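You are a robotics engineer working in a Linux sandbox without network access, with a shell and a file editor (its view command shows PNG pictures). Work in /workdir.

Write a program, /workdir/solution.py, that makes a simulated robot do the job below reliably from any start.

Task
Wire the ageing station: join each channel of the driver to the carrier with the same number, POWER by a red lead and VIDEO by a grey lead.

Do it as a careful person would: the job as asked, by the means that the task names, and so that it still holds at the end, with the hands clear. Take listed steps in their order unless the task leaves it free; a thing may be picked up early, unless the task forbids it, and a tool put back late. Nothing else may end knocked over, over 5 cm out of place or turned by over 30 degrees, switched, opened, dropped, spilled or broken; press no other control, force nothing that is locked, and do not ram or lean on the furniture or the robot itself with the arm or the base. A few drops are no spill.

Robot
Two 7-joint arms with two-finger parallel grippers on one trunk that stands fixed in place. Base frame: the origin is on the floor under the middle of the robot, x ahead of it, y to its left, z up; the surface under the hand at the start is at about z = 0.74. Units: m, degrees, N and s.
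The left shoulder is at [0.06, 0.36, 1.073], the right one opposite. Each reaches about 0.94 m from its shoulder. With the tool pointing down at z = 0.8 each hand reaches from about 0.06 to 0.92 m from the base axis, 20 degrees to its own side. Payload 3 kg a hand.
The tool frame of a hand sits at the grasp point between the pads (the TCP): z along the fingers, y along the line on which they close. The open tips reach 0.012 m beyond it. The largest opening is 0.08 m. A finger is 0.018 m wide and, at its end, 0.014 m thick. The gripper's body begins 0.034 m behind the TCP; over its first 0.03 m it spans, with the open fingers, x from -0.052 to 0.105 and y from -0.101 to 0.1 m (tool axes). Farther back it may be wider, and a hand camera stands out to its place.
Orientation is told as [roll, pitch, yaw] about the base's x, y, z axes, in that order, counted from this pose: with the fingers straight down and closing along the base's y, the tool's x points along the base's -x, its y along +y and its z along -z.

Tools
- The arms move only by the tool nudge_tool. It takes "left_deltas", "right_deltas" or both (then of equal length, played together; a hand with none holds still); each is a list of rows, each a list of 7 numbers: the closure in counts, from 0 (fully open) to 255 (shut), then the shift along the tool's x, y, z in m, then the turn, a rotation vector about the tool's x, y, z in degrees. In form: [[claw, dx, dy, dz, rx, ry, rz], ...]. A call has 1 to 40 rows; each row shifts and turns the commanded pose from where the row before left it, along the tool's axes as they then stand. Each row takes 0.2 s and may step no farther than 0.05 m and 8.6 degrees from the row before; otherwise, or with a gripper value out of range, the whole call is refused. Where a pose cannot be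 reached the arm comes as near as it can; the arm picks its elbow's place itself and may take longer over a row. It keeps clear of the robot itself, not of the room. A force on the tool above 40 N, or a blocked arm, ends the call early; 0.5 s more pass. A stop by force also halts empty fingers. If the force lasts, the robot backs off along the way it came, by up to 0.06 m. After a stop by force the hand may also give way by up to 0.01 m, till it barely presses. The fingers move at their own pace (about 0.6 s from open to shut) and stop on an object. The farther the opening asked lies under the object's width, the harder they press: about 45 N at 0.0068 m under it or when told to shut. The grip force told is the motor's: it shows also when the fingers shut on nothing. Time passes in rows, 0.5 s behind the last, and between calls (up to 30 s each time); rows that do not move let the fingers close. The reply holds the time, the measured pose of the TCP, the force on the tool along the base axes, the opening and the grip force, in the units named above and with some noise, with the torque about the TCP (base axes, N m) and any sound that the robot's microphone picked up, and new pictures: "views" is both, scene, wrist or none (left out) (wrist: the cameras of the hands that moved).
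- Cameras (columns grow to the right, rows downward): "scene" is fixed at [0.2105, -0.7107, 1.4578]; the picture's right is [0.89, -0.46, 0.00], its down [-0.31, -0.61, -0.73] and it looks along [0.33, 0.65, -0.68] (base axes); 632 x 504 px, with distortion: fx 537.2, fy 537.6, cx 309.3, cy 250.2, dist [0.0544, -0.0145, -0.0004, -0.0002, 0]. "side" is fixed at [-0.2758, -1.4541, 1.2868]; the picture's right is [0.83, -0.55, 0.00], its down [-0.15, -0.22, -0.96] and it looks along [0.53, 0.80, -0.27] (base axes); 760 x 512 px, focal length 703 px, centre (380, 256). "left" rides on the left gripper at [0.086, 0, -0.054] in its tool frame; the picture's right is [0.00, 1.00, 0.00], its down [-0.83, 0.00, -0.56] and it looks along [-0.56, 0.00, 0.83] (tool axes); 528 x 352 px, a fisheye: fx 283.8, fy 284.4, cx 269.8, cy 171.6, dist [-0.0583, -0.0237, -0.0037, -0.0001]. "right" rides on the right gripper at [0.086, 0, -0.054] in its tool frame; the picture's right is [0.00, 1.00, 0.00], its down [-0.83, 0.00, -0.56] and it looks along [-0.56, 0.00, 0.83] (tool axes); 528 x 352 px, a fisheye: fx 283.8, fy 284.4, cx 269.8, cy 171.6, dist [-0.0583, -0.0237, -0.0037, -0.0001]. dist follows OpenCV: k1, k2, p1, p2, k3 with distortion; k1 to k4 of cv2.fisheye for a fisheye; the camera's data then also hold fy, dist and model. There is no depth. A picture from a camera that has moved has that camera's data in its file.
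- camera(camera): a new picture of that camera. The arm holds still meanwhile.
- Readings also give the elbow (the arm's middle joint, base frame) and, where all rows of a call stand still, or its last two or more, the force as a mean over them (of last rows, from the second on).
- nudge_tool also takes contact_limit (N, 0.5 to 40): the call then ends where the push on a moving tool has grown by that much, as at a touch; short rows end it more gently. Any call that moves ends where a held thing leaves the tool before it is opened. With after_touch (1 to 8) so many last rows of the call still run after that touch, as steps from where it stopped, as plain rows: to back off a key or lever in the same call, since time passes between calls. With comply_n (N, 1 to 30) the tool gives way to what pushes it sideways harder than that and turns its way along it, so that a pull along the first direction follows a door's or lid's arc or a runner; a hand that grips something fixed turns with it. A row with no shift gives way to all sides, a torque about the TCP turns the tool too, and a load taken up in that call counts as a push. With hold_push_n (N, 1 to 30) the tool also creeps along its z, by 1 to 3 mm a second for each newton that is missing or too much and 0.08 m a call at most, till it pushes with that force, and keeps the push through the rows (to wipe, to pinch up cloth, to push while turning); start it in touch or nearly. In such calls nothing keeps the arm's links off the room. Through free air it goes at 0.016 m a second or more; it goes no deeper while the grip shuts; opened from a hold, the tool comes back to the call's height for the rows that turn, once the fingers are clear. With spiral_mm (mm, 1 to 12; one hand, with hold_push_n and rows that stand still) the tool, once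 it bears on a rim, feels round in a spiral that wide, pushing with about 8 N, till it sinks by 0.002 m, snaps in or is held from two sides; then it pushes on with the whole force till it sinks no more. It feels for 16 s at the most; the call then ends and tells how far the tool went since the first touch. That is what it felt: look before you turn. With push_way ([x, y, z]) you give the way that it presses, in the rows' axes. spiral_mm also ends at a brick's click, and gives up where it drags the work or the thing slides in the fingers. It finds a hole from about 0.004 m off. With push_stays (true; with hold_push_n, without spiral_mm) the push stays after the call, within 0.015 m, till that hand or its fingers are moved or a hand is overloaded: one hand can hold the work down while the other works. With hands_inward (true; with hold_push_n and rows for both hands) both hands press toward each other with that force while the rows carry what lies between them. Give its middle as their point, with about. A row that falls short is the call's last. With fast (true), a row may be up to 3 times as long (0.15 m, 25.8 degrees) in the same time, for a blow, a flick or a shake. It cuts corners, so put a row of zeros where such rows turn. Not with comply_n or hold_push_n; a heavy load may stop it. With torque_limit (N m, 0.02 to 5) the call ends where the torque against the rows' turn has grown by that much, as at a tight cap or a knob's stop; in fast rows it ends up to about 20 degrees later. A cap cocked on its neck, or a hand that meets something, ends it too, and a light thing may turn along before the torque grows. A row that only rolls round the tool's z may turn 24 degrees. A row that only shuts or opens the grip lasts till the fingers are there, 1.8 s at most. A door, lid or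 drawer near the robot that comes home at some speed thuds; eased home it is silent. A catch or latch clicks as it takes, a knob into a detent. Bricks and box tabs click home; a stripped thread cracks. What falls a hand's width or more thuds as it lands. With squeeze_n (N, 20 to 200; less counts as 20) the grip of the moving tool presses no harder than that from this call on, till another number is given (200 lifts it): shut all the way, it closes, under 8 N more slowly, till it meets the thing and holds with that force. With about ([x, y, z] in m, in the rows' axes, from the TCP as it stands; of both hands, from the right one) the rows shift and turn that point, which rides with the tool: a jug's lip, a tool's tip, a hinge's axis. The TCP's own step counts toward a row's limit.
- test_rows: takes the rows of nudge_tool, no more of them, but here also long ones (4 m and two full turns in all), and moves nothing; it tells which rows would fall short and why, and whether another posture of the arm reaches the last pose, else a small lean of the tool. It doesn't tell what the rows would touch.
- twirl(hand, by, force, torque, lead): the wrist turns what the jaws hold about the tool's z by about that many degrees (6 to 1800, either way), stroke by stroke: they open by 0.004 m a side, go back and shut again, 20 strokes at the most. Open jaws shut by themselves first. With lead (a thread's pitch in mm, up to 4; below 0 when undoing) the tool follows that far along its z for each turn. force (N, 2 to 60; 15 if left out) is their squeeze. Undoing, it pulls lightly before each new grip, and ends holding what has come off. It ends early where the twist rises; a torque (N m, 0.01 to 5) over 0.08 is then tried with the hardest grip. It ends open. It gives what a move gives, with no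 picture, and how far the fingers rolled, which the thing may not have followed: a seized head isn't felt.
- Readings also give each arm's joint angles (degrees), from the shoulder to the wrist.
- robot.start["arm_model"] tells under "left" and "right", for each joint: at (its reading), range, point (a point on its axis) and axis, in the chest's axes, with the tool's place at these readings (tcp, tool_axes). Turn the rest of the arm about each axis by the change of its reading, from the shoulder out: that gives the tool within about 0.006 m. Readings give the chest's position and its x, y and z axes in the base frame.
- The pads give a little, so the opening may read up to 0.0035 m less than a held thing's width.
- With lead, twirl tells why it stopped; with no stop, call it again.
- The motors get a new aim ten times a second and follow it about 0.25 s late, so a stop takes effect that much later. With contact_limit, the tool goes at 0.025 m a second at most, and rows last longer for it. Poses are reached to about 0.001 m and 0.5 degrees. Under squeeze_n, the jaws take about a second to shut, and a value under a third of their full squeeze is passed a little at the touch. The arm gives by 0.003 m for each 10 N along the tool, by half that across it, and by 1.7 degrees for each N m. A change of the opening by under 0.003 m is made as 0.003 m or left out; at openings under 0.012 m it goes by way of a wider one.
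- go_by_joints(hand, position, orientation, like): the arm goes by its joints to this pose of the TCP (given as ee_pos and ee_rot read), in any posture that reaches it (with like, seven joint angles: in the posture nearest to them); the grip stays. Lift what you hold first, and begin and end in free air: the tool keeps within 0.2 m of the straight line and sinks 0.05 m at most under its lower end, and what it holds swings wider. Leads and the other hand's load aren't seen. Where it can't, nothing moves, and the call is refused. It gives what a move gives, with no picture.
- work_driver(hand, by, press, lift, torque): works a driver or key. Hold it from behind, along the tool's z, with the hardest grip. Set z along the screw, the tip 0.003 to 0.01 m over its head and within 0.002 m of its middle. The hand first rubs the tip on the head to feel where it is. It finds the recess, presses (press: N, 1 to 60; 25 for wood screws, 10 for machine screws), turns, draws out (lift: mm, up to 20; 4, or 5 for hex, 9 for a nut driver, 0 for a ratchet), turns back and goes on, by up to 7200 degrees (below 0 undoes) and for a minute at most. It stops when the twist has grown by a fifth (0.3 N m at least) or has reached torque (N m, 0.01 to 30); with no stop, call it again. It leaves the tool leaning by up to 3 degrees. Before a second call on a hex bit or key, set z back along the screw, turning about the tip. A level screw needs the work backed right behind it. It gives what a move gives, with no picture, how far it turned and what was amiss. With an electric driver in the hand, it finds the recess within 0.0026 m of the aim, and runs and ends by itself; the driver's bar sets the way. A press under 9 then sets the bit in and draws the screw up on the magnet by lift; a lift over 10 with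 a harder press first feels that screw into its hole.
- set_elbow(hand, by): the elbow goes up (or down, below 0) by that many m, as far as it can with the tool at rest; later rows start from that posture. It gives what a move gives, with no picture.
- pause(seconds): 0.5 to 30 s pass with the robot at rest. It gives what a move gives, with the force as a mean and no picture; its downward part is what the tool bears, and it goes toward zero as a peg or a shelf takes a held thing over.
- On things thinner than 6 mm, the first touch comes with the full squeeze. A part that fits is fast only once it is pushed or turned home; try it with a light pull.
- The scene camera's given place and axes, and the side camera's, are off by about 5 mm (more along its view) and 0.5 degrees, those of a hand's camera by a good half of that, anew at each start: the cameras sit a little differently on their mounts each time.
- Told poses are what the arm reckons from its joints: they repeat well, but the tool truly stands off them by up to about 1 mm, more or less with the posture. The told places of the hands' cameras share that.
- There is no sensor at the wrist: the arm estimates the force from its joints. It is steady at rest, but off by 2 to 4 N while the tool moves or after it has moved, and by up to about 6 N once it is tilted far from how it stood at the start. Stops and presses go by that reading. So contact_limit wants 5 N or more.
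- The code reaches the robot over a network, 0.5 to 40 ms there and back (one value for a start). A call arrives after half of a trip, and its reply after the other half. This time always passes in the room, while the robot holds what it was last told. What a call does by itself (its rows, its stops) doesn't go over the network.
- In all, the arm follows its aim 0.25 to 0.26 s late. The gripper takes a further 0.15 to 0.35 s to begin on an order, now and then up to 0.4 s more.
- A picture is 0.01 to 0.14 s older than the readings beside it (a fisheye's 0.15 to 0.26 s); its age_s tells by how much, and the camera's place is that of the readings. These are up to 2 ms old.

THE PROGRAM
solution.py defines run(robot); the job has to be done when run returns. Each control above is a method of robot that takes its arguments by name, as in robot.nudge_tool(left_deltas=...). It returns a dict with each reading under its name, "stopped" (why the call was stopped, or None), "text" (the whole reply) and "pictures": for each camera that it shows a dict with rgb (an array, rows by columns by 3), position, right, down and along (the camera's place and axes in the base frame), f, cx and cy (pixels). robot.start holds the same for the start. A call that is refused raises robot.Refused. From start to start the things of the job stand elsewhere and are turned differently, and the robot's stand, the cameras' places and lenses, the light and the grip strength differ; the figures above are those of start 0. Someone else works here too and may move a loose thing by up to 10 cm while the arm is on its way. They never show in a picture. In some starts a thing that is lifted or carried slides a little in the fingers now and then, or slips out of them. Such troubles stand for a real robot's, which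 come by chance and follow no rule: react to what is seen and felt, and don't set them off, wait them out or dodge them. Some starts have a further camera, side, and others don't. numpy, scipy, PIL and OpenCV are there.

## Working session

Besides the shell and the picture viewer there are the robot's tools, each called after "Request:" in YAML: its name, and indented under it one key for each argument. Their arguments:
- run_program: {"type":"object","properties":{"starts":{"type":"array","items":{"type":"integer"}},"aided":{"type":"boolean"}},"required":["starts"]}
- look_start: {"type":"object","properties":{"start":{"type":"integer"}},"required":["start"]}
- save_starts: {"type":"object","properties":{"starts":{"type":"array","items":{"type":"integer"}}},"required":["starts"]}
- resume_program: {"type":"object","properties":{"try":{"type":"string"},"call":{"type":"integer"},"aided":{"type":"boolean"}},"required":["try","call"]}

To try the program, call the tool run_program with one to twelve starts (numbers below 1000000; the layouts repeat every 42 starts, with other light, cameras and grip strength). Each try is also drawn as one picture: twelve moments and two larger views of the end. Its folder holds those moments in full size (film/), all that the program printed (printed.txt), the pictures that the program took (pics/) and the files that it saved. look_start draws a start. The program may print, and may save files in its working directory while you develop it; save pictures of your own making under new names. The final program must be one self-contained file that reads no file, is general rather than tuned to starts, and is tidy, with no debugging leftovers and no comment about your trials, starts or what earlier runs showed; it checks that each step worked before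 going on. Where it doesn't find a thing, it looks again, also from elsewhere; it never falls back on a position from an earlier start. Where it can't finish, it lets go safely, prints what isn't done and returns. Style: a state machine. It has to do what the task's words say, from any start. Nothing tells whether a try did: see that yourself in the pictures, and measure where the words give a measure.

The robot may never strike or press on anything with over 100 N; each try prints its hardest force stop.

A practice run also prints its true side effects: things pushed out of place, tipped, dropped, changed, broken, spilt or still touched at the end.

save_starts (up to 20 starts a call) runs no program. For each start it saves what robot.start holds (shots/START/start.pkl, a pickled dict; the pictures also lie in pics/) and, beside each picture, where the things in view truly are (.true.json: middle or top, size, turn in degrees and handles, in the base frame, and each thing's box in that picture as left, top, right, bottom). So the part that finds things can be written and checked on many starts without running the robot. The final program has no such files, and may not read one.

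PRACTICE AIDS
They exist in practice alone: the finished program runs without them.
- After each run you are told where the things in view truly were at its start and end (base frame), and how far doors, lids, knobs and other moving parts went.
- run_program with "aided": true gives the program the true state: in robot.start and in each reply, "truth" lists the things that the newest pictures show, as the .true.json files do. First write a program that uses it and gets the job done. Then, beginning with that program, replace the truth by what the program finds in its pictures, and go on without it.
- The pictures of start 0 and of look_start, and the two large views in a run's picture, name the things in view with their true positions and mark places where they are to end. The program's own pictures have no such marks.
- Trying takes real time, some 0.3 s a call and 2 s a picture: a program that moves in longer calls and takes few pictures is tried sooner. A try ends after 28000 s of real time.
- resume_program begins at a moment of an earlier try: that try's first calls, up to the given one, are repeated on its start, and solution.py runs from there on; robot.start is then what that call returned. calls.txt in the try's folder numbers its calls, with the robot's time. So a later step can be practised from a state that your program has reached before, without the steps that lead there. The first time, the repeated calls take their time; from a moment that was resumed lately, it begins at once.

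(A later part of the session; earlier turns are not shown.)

```bash
cd /workdir; ls; ls src tmp runs; cat src/a_model.py src/b_view.py
```

```text
pics
runs
shots
solution.py
src
start0
tmp
runs:
004_start0
005_start0
006_start0
007_start0
008_start0

src:
a_model.py
b_view.py
c_hand.py
d_rig.py
z_dev.py

tmp:
ba.py
ba0.pkl
base.py
cam.py
m.png
m2.png
m3.png
mont.py
s.py
t1.py
"""Wire the ageing station: driver channel n to carrier n, POWER in red and VIDEO in grey.

The hand cameras find the row of boxes and are calibrated on its sockets. After that all
geometry is in the rig frame: its origin lies on the bench under the middle of the driver's
front, x runs into the sockets, y to the left and z up. Lengths are in m, angles in degrees.
"""
import functools
import itertools
from dataclasses import dataclass

import cv2
import numpy as np
from scipy import ndimage, optimize
from scipy.spatial.transform import Rotation

# ---------------------------------------------------------------- the things of the job

RED, GREY = "red", "grey"
BENCH_HEIGHT = 0.74
SOCKET_HEIGHT = 0.036
BOX_HEIGHT, BOX_DEPTH = 0.054, 0.11
SCREEN_HEIGHT, SCREEN_SETBACK = 0.058, 0.05
DRIVER_HALF_WIDTH, CARRIER_HALF_WIDTH = 0.126, 0.046
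CARRIER_Y = (0.302, 0.192, -0.192, -0.302)
CHANNEL_Y = (0.09, 0.03, -0.03, -0.09)

# A plug's frame sits in the middle of its body, with x toward the tip.
BODY_HALF = {RED: np.array([0.014, 0.006, 0.006]), GREY: np.array([0.014, 0.008, 0.006])}
TIP_HALF = {RED: np.array([0.00475, 0.00275, 0.00275]), GREY: np.array([0.006, 0.00625, 0.004])}
BOOT_END = 0.024
SEATED_X = -0.0125
CORD_LENGTH = 0.34


@dataclass(frozen=True)
class Socket:
    channel: int
    colour: str
    on_driver: bool

    @property
    def y(self):
        centre, half_gap = (CHANNEL_Y, 0.015) if self.on_driver else (CARRIER_Y, 0.022)
        return centre[self.channel] + (half_gap if self.colour == RED else -half_gap)

    @property
    def mate(self):
        return Socket(self.channel, self.colour, not self.on_driver)

    def __str__(self):
        box = "driver channel" if self.on_driver else "carrier"
        return f"{box} {self.channel + 1} {'POWER' if self.colour == RED else 'VIDEO'}"


SOCKETS = [Socket(*key) for key in itertools.product(range(4), (RED, GREY), (True, False))]
LINKS = [socket for socket in SOCKETS if socket.on_driver]
BOXES = ([((0, -DRIVER_HALF_WIDTH, 0), (BOX_DEPTH, DRIVER_HALF_WIDTH, BOX_HEIGHT))]
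         + [((setback, y - CARRIER_HALF_WIDTH, 0), (BOX_DEPTH, y + CARRIER_HALF_WIDTH, top))
            for y in CARRIER_Y
            for setback, top in ((0, BOX_HEIGHT), (SCREEN_SETBACK, SCREEN_HEIGHT))])

# ---------------------------------------------------------------- the robot

FULL_OPENING = 0.08
FINGER_REACH, FINGER_HALF_WIDTH, FINGER_THICKNESS = 0.012, 0.009, 0.014
CAMERA_IN_TOOL = np.array([0.086, 0.0, -0.054])
CAMERA_LEAN = 34.0
WRIST_BEHIND_TCP, WRIST_REACH = 0.207, 0.785
FINGERS_DOWN = np.diag([-1.0, 1.0, -1.0, 1.0])


# ---------------------------------------------------------------- geometry

def pose(position=(0, 0, 0), yaw=0.0, pitch=0.0, roll=0.0):
    matrix = np.eye(4)
    matrix[:3, :3] = Rotation.from_euler("xyz", [roll, pitch, yaw], degrees=True).as_matrix()
    matrix[:3, 3] = position
    return matrix


def tool_pose(position=(0, 0, 0), yaw=0.0, pitch=0.0, roll=0.0):
    return pose(position, yaw, pitch, roll) @ FINGERS_DOWN


def angles(matrix):
    """Yaw, pitch and roll of a pose."""
    return Rotation.from_matrix(matrix[:3, :3]).as_euler("xyz", degrees=True)[::-1]


def shifted(matrix, by):
    moved = matrix.copy()
    moved[:3, 3] += by
    return moved


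def at_height(matrix, z):
    return shifted(matrix, (0, 0, z - matrix[2, 3]))


def apply(matrix, points):
    return np.asarray(points) @ matrix[:3, :3].T + matrix[:3, 3]


def separation(a, b):
    """Distance and angle between two poses."""
    turn = Rotation.from_matrix(a[:3, :3].T @ b[:3, :3]).magnitude()
    return np.linalg.norm(a[:3, 3] - b[:3, 3]), np.degrees(turn)


def grid(*axes):
    """All points with a coordinate from each axis; axes of one value are dropped."""
    return np.squeeze(np.stack(np.meshgrid(*axes, indexing="ij"), -1))


def corners(low, high):
    return np.array(list(itertools.product(*zip(low, high))), float)


def ramp(value, zero, one):
    return np.clip((value - zero) / (one - zero), 0, 1)


# ---------------------------------------------------------------- pictures

@functools.lru_cache(maxsize=4)
def fisheye_rays(shape, fx, fy, cx, cy, dist):
    """The unit ray of each pixel, in the camera's axes."""
    rows, columns = np.indices(shape)
    x, y = (columns - cx) / fx, (rows - cy) / fy
    radius = np.hypot(x, y) + 1e-9
    table = np.linspace(0, 1.3, 400)
    angle = np.interp(radius, table * np.polyval([*dist[::-1], 1], table ** 2), table)
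    scale = np.sin(angle) / radius
    return np.stack([x * scale, y * scale, np.cos(angle)], -1).astype(np.float32)


class View:
    """A hand camera's picture, with the camera's pose in the rig frame."""

    FIELD = 0.95

    def __init__(self, picture, hand):
        self.rgb = picture["rgb"].astype(np.float32)
        self.focal = np.array([picture["f"], picture["fy"]])
        self.centre = np.array([picture["cx"], picture["cy"]])
        self.dist = tuple(picture["dist"])
        self.told = np.eye(4)
        axes = np.transpose([picture["right"], picture["down"], picture["along"]])
        self.told[:3, :3] = Rotation.from_matrix(axes).as_matrix()
        self.told[:3, 3] = picture["position"]
        self.opening = hand.opening
        self.tool = hand.pose
        self.place(hand.frame, hand.mount)

    def place(self, frame, mount):
        self.pose = np.linalg.inv(frame) @ self.told @ mount
        self.position = self.pose[:3, 3]

    def project(self, points):
        """Column and row of each point; far outside the picture if the lens doesn't see it."""
        local = (np.asarray(points) - self.position) @ self.pose[:3, :3]
        radius = np.hypot(local[..., 0], local[..., 1]) + 1e-9
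        angle = np.arctan2(radius, local[..., 2])
        scale = angle * np.polyval([*self.dist[::-1], 1], angle ** 2) / radius
        pixels = local[..., :2] * scale[..., None] * self.focal + self.centre
        return np.where(angle[..., None] < self.FIELD, pixels, -1e3)

    @staticmethod
    def read(image, pixels):
        flat = pixels.reshape(-1, 2).astype(np.float32)
        block = np.resize(flat, (len(flat) // 1024 + 1, 1024, 2))
        values = cv2.remap(image, block, None, cv2.INTER_LINEAR)
        values = values.reshape(-1, *image.shape[2:])[:len(flat)]
        return values.reshape(pixels.shape[:-1] + image.shape[2:])

    def sample(self, image, points):
        return self.read(image, self.project(points))

    def rays(self):
        local = fisheye_rays(self.rgb.shape[:2], *self.focal, *self.centre, self.dist)
        return local @ self.pose[:3, :3].T.astype(np.float32), local[..., 2] > np.cos(self.FIELD)

    def covered_by(self, low, high, frame=np.eye(4)):
        """The pixels that look at a box, given by two corners in a frame."""
        rays = self.rays()[0] @ frame[:3, :3].astype(np.float32) + np.float32(1e-7)
        origin = apply(np.linalg.inv(frame), self.position)
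        first, second = np.float32(low - origin) / rays, np.float32(high - origin) / rays
        enter, leave = np.minimum(first, second).max(-1), np.maximum(first, second).min(-1)
        return (enter < leave) & (leave > 0)

    def warmth(self):
        """About -0.45 on the green bench, 0 on grey and 0.45 on red."""
        smooth = cv2.GaussianBlur(self.rgb, (0, 0), 0.5)
        return (smooth[..., 0] - smooth[..., 1]) / (smooth[..., 0] + smooth[..., 1] + 2)
```

```bash
cd /workdir; cat src/c_hand.py src/d_rig.py src/z_dev.py tmp/t1.py
```

```text
# ---------------------------------------------------------------- the hands

class Hand:
    """One arm. It takes and tells poses in the rig frame, as its own camera has measured it."""

    def __init__(self, robot, name):
        self.robot, self.name = robot, name
        self.side = 1 if name == "left" else -1
        self.frame = pose((0, 0, BENCH_HEIGHT))
        self.mount = np.eye(4)
        self.carrier_offsets = np.zeros((4, 3))
        self.note(robot.start)
        self.base_aim = self.base_pose
        self.claw = self.counts(self.opening)
        chest = np.array(robot.start["chest position"])
        self.shoulder = chest + robot.start["arm_model"][name]["point"][1]
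        self.home = tool_pose(self.shoulder + (0.36, 0.16 * self.side, -0.02))

    @staticmethod
    def counts(opening):
        return int(np.clip(round(255 * (1 - opening / FULL_OPENING)), 0, 255))

    def note(self, reply):
        roll, pitch, yaw = reply[f"{self.name}_ee_rot"]
        self.base_pose = tool_pose(reply[f"{self.name}_ee_pos"], yaw, pitch, roll)
        self.force = np.array(reply[f"{self.name}_wrist_force"]) @ self.frame[:3, :3]
        self.opening = reply[f"{self.name}_gripper_width"]
        self.snapped = "snap" in reply["text"]

    @property
    def pose(self):
        return np.linalg.inv(self.frame) @ self.base_pose

    @property
    def aim(self):
        return np.linalg.inv(self.frame) @ self.base_aim

    def socket_position(self, socket):
        offset = 0 if socket.on_driver else self.carrier_offsets[socket.channel]
        return np.array([0, socket.y, SOCKET_HEIGHT]) + offset

    def spare_reach(self, tool):
        """How much farther the arm could stretch at this pose of the tool."""
        wrist = apply(self.frame @ tool, (0, 0, -WRIST_BEHIND_TCP))
        return WRIST_REACH - np.linalg.norm(wrist - self.shoulder)

    def move(self, *waypoints, step=0.04, turn=8.0, opening=None, rest=0, **options):
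        """Go through the waypoints in straight lines. Tells whether nothing stopped the hand."""
        if opening is not None:
            self.claw = self.counts(opening)
        path = [self.base_aim]
        for waypoint in waypoints:
            start, goal = path[-1], self.frame @ waypoint
            distance, angle = separation(start, goal)
            count = int(np.ceil(max(distance / step, angle / turn, 1e-6) - 1e-9))
            spin = Rotation.from_matrix(start[:3, :3].T @ goal[:3, :3]).as_rotvec()
            for share in np.arange(1, count + 1) / count:
                between = shifted(start, share * (goal - start)[:3, 3])
                between[:3, :3] = start[:3, :3] @ Rotation.from_rotvec(share * spin).as_matrix()
                path.append(between)
        path += path[-1:] * rest
        return all(self.play(path[i:i + 41], options) for i in range(0, len(path) - 1, 40))

    def play(self, path, options):
        rows = []
        for before, after in zip(path, path[1:]):
            delta = np.linalg.inv(before) @ after
            spin = Rotation.from_matrix(delta[:3, :3]).as_rotvec(degrees=True)
            rows.append([self.claw, *map(float, delta[:3, 3]), *map(float, spin)])
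        reply = self.robot.nudge_tool(**{f"{self.name}_deltas": rows}, **options)
        self.note(reply)
        self.base_aim = self.base_pose if reply["stopped"] else path[-1]
        return not reply["stopped"]

    def travel(self, *waypoints, tolerance=0.003, **options):
        """Move through free air and make sure that the hand has arrived."""
        for _ in range(3):
            if not self.move(*waypoints, **options):
                return False
            distance, angle = separation(self.pose, waypoints[-1])
            if distance < tolerance and angle < 1.5:
                return True
            self.base_aim, waypoints = self.base_pose, waypoints[-1:]
        return False

    def fly(self, goal, **options):
        """Go to a pose by a way that stays above the boxes and the leads."""
        height = max(0.11, min(self.aim[2, 3], goal[2, 3]))
        way = [at_height(end, height) for end in (self.aim, goal) if end[2, 3] < height]
        return self.travel(*way, goal, **options)

    def park(self):
        if separation(self.base_pose, self.home)[0] > 0.01:
            self.fly(np.linalg.inv(self.frame) @ self.home, tolerance=0.01)

    def look(self):
        """A picture, once the arm has been still for longer than the picture is old."""
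        self.note(self.robot.pause(seconds=0.6))
        reply = self.robot.camera(camera=self.name)
        self.note(reply)
        return View(reply["pictures"][self.name], self)

    def look_at(self, target, distance, tilt, lead=0.0, yaw=0.0, roll=0.0):
        """Look at a point along a line tilted from the vertical, with the camera's axis a further
        `lead` ahead. Where the arm is too short for that, the line is tilted more."""
        for tilt in np.arange(tilt, 66, 3.0):
            sight = pose(yaw=yaw, pitch=-tilt)[:3, 2]
            goal = tool_pose(target + distance * sight, yaw, CAMERA_LEAN - tilt - lead, roll)
            goal = goal @ pose(-CAMERA_IN_TOOL)
            if self.spare_reach(goal) > 0:
                self.fly(goal, opening=FULL_OPENING)
                return self.look()
        return None


# ---------------------------------------------------------------- finding the boxes

def top_pattern(x, y):
    """Where the tops of the boxes are red (POWER labels) and where they are blue."""
    red, blue = np.zeros(x.shape, bool), np.zeros(x.shape, bool)
    for socket in SOCKETS:
        if socket.colour == RED:
            red |= (abs(x - 0.009) < 0.005) & (abs(y - socket.y) < 0.014)
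    for centre in CHANNEL_Y:
        blue |= (abs(x - 0.032) < 0.014) & (abs(y - centre) < 0.027) & (abs(y - centre) > 0.006)
    for centre in CARRIER_Y:
        top = (abs(x - 0.026) < 0.026) & (abs(y - centre) < CARRIER_HALF_WIDTH)
        blue |= top & ~((abs(x - 0.032) < 0.014) & (abs(y - centre) < 0.02)) & ~red
    return np.dstack([red, 0.6 * blue]).astype(np.float32)


def locate_rig(views):
    """The rig's pose in the frame of these views, and how well its pattern fits (up to 1)."""
    cell = 0.002
    xs, ys = np.arange(0.4, 1.05, cell), np.arange(-0.75, 0.75, cell)
    points = grid(xs, ys, [BOX_HEIGHT])
    total, weight = 0, 1e-6
    for view in views:
        smooth = cv2.GaussianBlur(view.rgb, (0, 0), 0.8)
        blueness = smooth[..., 2] / (smooth[..., 1] + 4)
        layers = np.dstack([ramp(view.warmth, 0.06, 0.25), 0.6 * ramp(blueness, 1.05, 1.2),
                            np.ones_like(blueness)])
        nearness = np.linalg.norm(points - view.position, axis=-1, keepdims=True) ** -4
        seen = view.sample(layers, points) * nearness
        total, weight = total + seen[..., :2], weight + seen[..., 2:]
    top = (total / weight).astype(np.float32)
    offsets = grid(np.arange(-45, 46) * cell, np.arange(-190, 191) * cell, [0])
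    best = (0, None)
    for yaw in np.arange(-8, 8.1, 0.5):
        local = apply(pose(yaw=-yaw), offsets)
        pattern = cv2.GaussianBlur(top_pattern(local[..., 0], local[..., 1]), (0, 0), 1)
        fit = cv2.matchTemplate(top, pattern, cv2.TM_CCOEFF_NORMED)
        _, score, _, (column, row) = cv2.minMaxLoc(fit)
        if score > best[0]:
            best = (score, pose((xs[row + 45], ys[column + 190], 0), yaw))
    return best[1], best[0]


HOLE_CELL = 0.0002


@functools.lru_cache(maxsize=2)
def hole_pattern(colour):
    reach = 32 if colour == RED else 46
    z, y = np.mgrid[-34:35, -reach:reach + 1] * HOLE_CELL
    hole = np.hypot(y, z) < 0.0035 if colour == RED else (abs(y) < 0.007) & (abs(z) < 0.0048)
    return cv2.GaussianBlur(1 - hole.astype(np.float32), (0, 0), 1.5)


def find_hole(view, colour, expected, search):
    """Where the socket's dark opening shows on the plane of the front, or None."""
    pattern = hole_pattern(colour)
    margin = round(search / HOLE_CELL)
    up, across = ((np.arange(n + 2 * margin) - n // 2 - margin) * HOLE_CELL for n in pattern.shape)
    points = expected + grid([0], across, up).swapaxes(0, 1)
    sight = expected - view.position
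    if sight[0] < 0.55 * np.linalg.norm(sight) or view.sample(view.rgb[..., 1] * 0 + 1, points).min() < 1:
        return None
    fit = cv2.matchTemplate(view.sample(view.rgb, points).mean(-1), pattern, cv2.TM_CCOEFF_NORMED)
    row, column = np.unravel_index(fit.argmax(), fit.shape)
    if fit.max() < 0.72 or not (0 < row < 2 * margin and 0 < column < 2 * margin):
        return None
    peak = [index - margin + (a - c) / (2 * (a - 2 * b + c) - 1e-9) for index, (a, b, c) in
            ((column, fit[row, column - 1:column + 2]), (row, fit[row - 1:row + 2, column]))]
    return expected + np.array([0, *peak]) * HOLE_CELL


def calibrate(hand, views):
    """Fit the camera's mount, the rig frame and the carriers' places to the sockets in the views.
    Tells how many sockets agree with the fit."""
    first_frame = hand.frame
    spread = np.array([0.003] * 3 + [0.3] * 3 + [0.01] * 3 + [2.0] + [0.0015] * 8)

    def adopt(values):
        values = values * spread
        hand.mount = pose(values[:3], *values[3:6])
        hand.frame = first_frame @ pose(values[6:9], values[9])
        hand.carrier_offsets[:, :2] = values[10:].reshape(4, 2)
        for view in views:
            view.place(hand.frame, hand.mount)

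    def errors(values):
        adopt(values)
        misses = [view.project(hand.socket_position(socket)) - pixel for view, socket, pixel in seen]
        return np.concatenate([*misses, 0.4 * values])

    values = np.zeros(len(spread))
    for search in (0.014, 0.004):
        adopt(values)
        holes = [(view, socket, find_hole(view, socket.colour, hand.socket_position(socket), search))
                 for view in views for socket in SOCKETS]
        seen = [(view, socket, view.project(hole)) for view, socket, hole in holes if hole is not None]
        values = optimize.least_squares(errors, values, loss="soft_l1", f_scale=0.7).x
    misses = errors(values)[:2 * len(seen)].reshape(-1, 2)
    hand.debug = (len(seen), np.sqrt((misses ** 2).mean()), (values * spread))
    return int((np.linalg.norm(misses, axis=1) < 1.5).sum())



import pickle, time
class Recorder:
    def __init__(self, robot):
        self._r = robot; self.start = robot.start; self.Refused = robot.Refused
        self._f = open('log.pkl', 'wb'); pickle.dump(('start', {}, robot.start), self._f)
    def __getattr__(self, name):
        def call(**k):
            o = getattr(self._r, name)(**k)
            pickle.dump((name, k, o), self._f); self._f.flush()
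            if o.get('stopped'): print('   [', o['time'], o['stopped'], ']')
            return o
        return call
_run = run
def run(robot):
    np.set_printoptions(precision=4, suppress=True, linewidth=200)
    _run(robot if hasattr(robot, 'replay') else Recorder(robot))

def survey_views(hand, y):
    out=[]
    for dy,x,tilt,lead,dist in ((0.13,-0.07,14,4,0.26),(0.02,-0.04,14,0,0.24),(-0.13,-0.07,14,4,0.26),(-0.03,-0.16,28,-4,0.28)):
        out.append(hand.look_at(np.array([x,y+dy*hand.side,0]),dist,tilt,lead))
    return out
def run(robot):
    hands=[Hand(robot,n) for n in ('left','right')]
    t=time.time()
    rig,score=locate_rig([View(robot.start['pictures'][h.name],h) for h in hands])
    print('rig',rig[:3,3],angles(rig)[0],score,time.time()-t)
    for h in hands: h.frame=h.frame@rig
    data={}
    for h,o in (hands,hands[::-1]):
        o.park()
        views=[h.look_at(np.array([0,h.side*y,SOCKET_HEIGHT]),0.14,tilt,lead,yaw,roll) for y,tilt,lead,yaw,roll in
            ((0.30,54,4,0,0),(0.25,50,-11,0,0),(0.19,52,2,-25,0),(0.19,52,2,25,0),(0.12,50,4,0,18),(0.12,50,4,0,-18),(0.05,54,4,0,0),(-0.03,54,4,0,0))]
        views=[v for v in views if v]
        t=time.time()
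        n=calibrate(h,views); print(h.name,len(views),n,h.debug[:2],'frame',h.frame[:3,3],angles(h.frame)[0].round(2),time.time()-t,'\n   mount',(h.debug[2][:3]*1000).round(1),h.debug[2][3:6].round(2),'car',(h.debug[2][10:]*1000).round(1))
        for y in (0.1,0.3):
            survey_views(h,y*h.side)
    hands[1].park()
```

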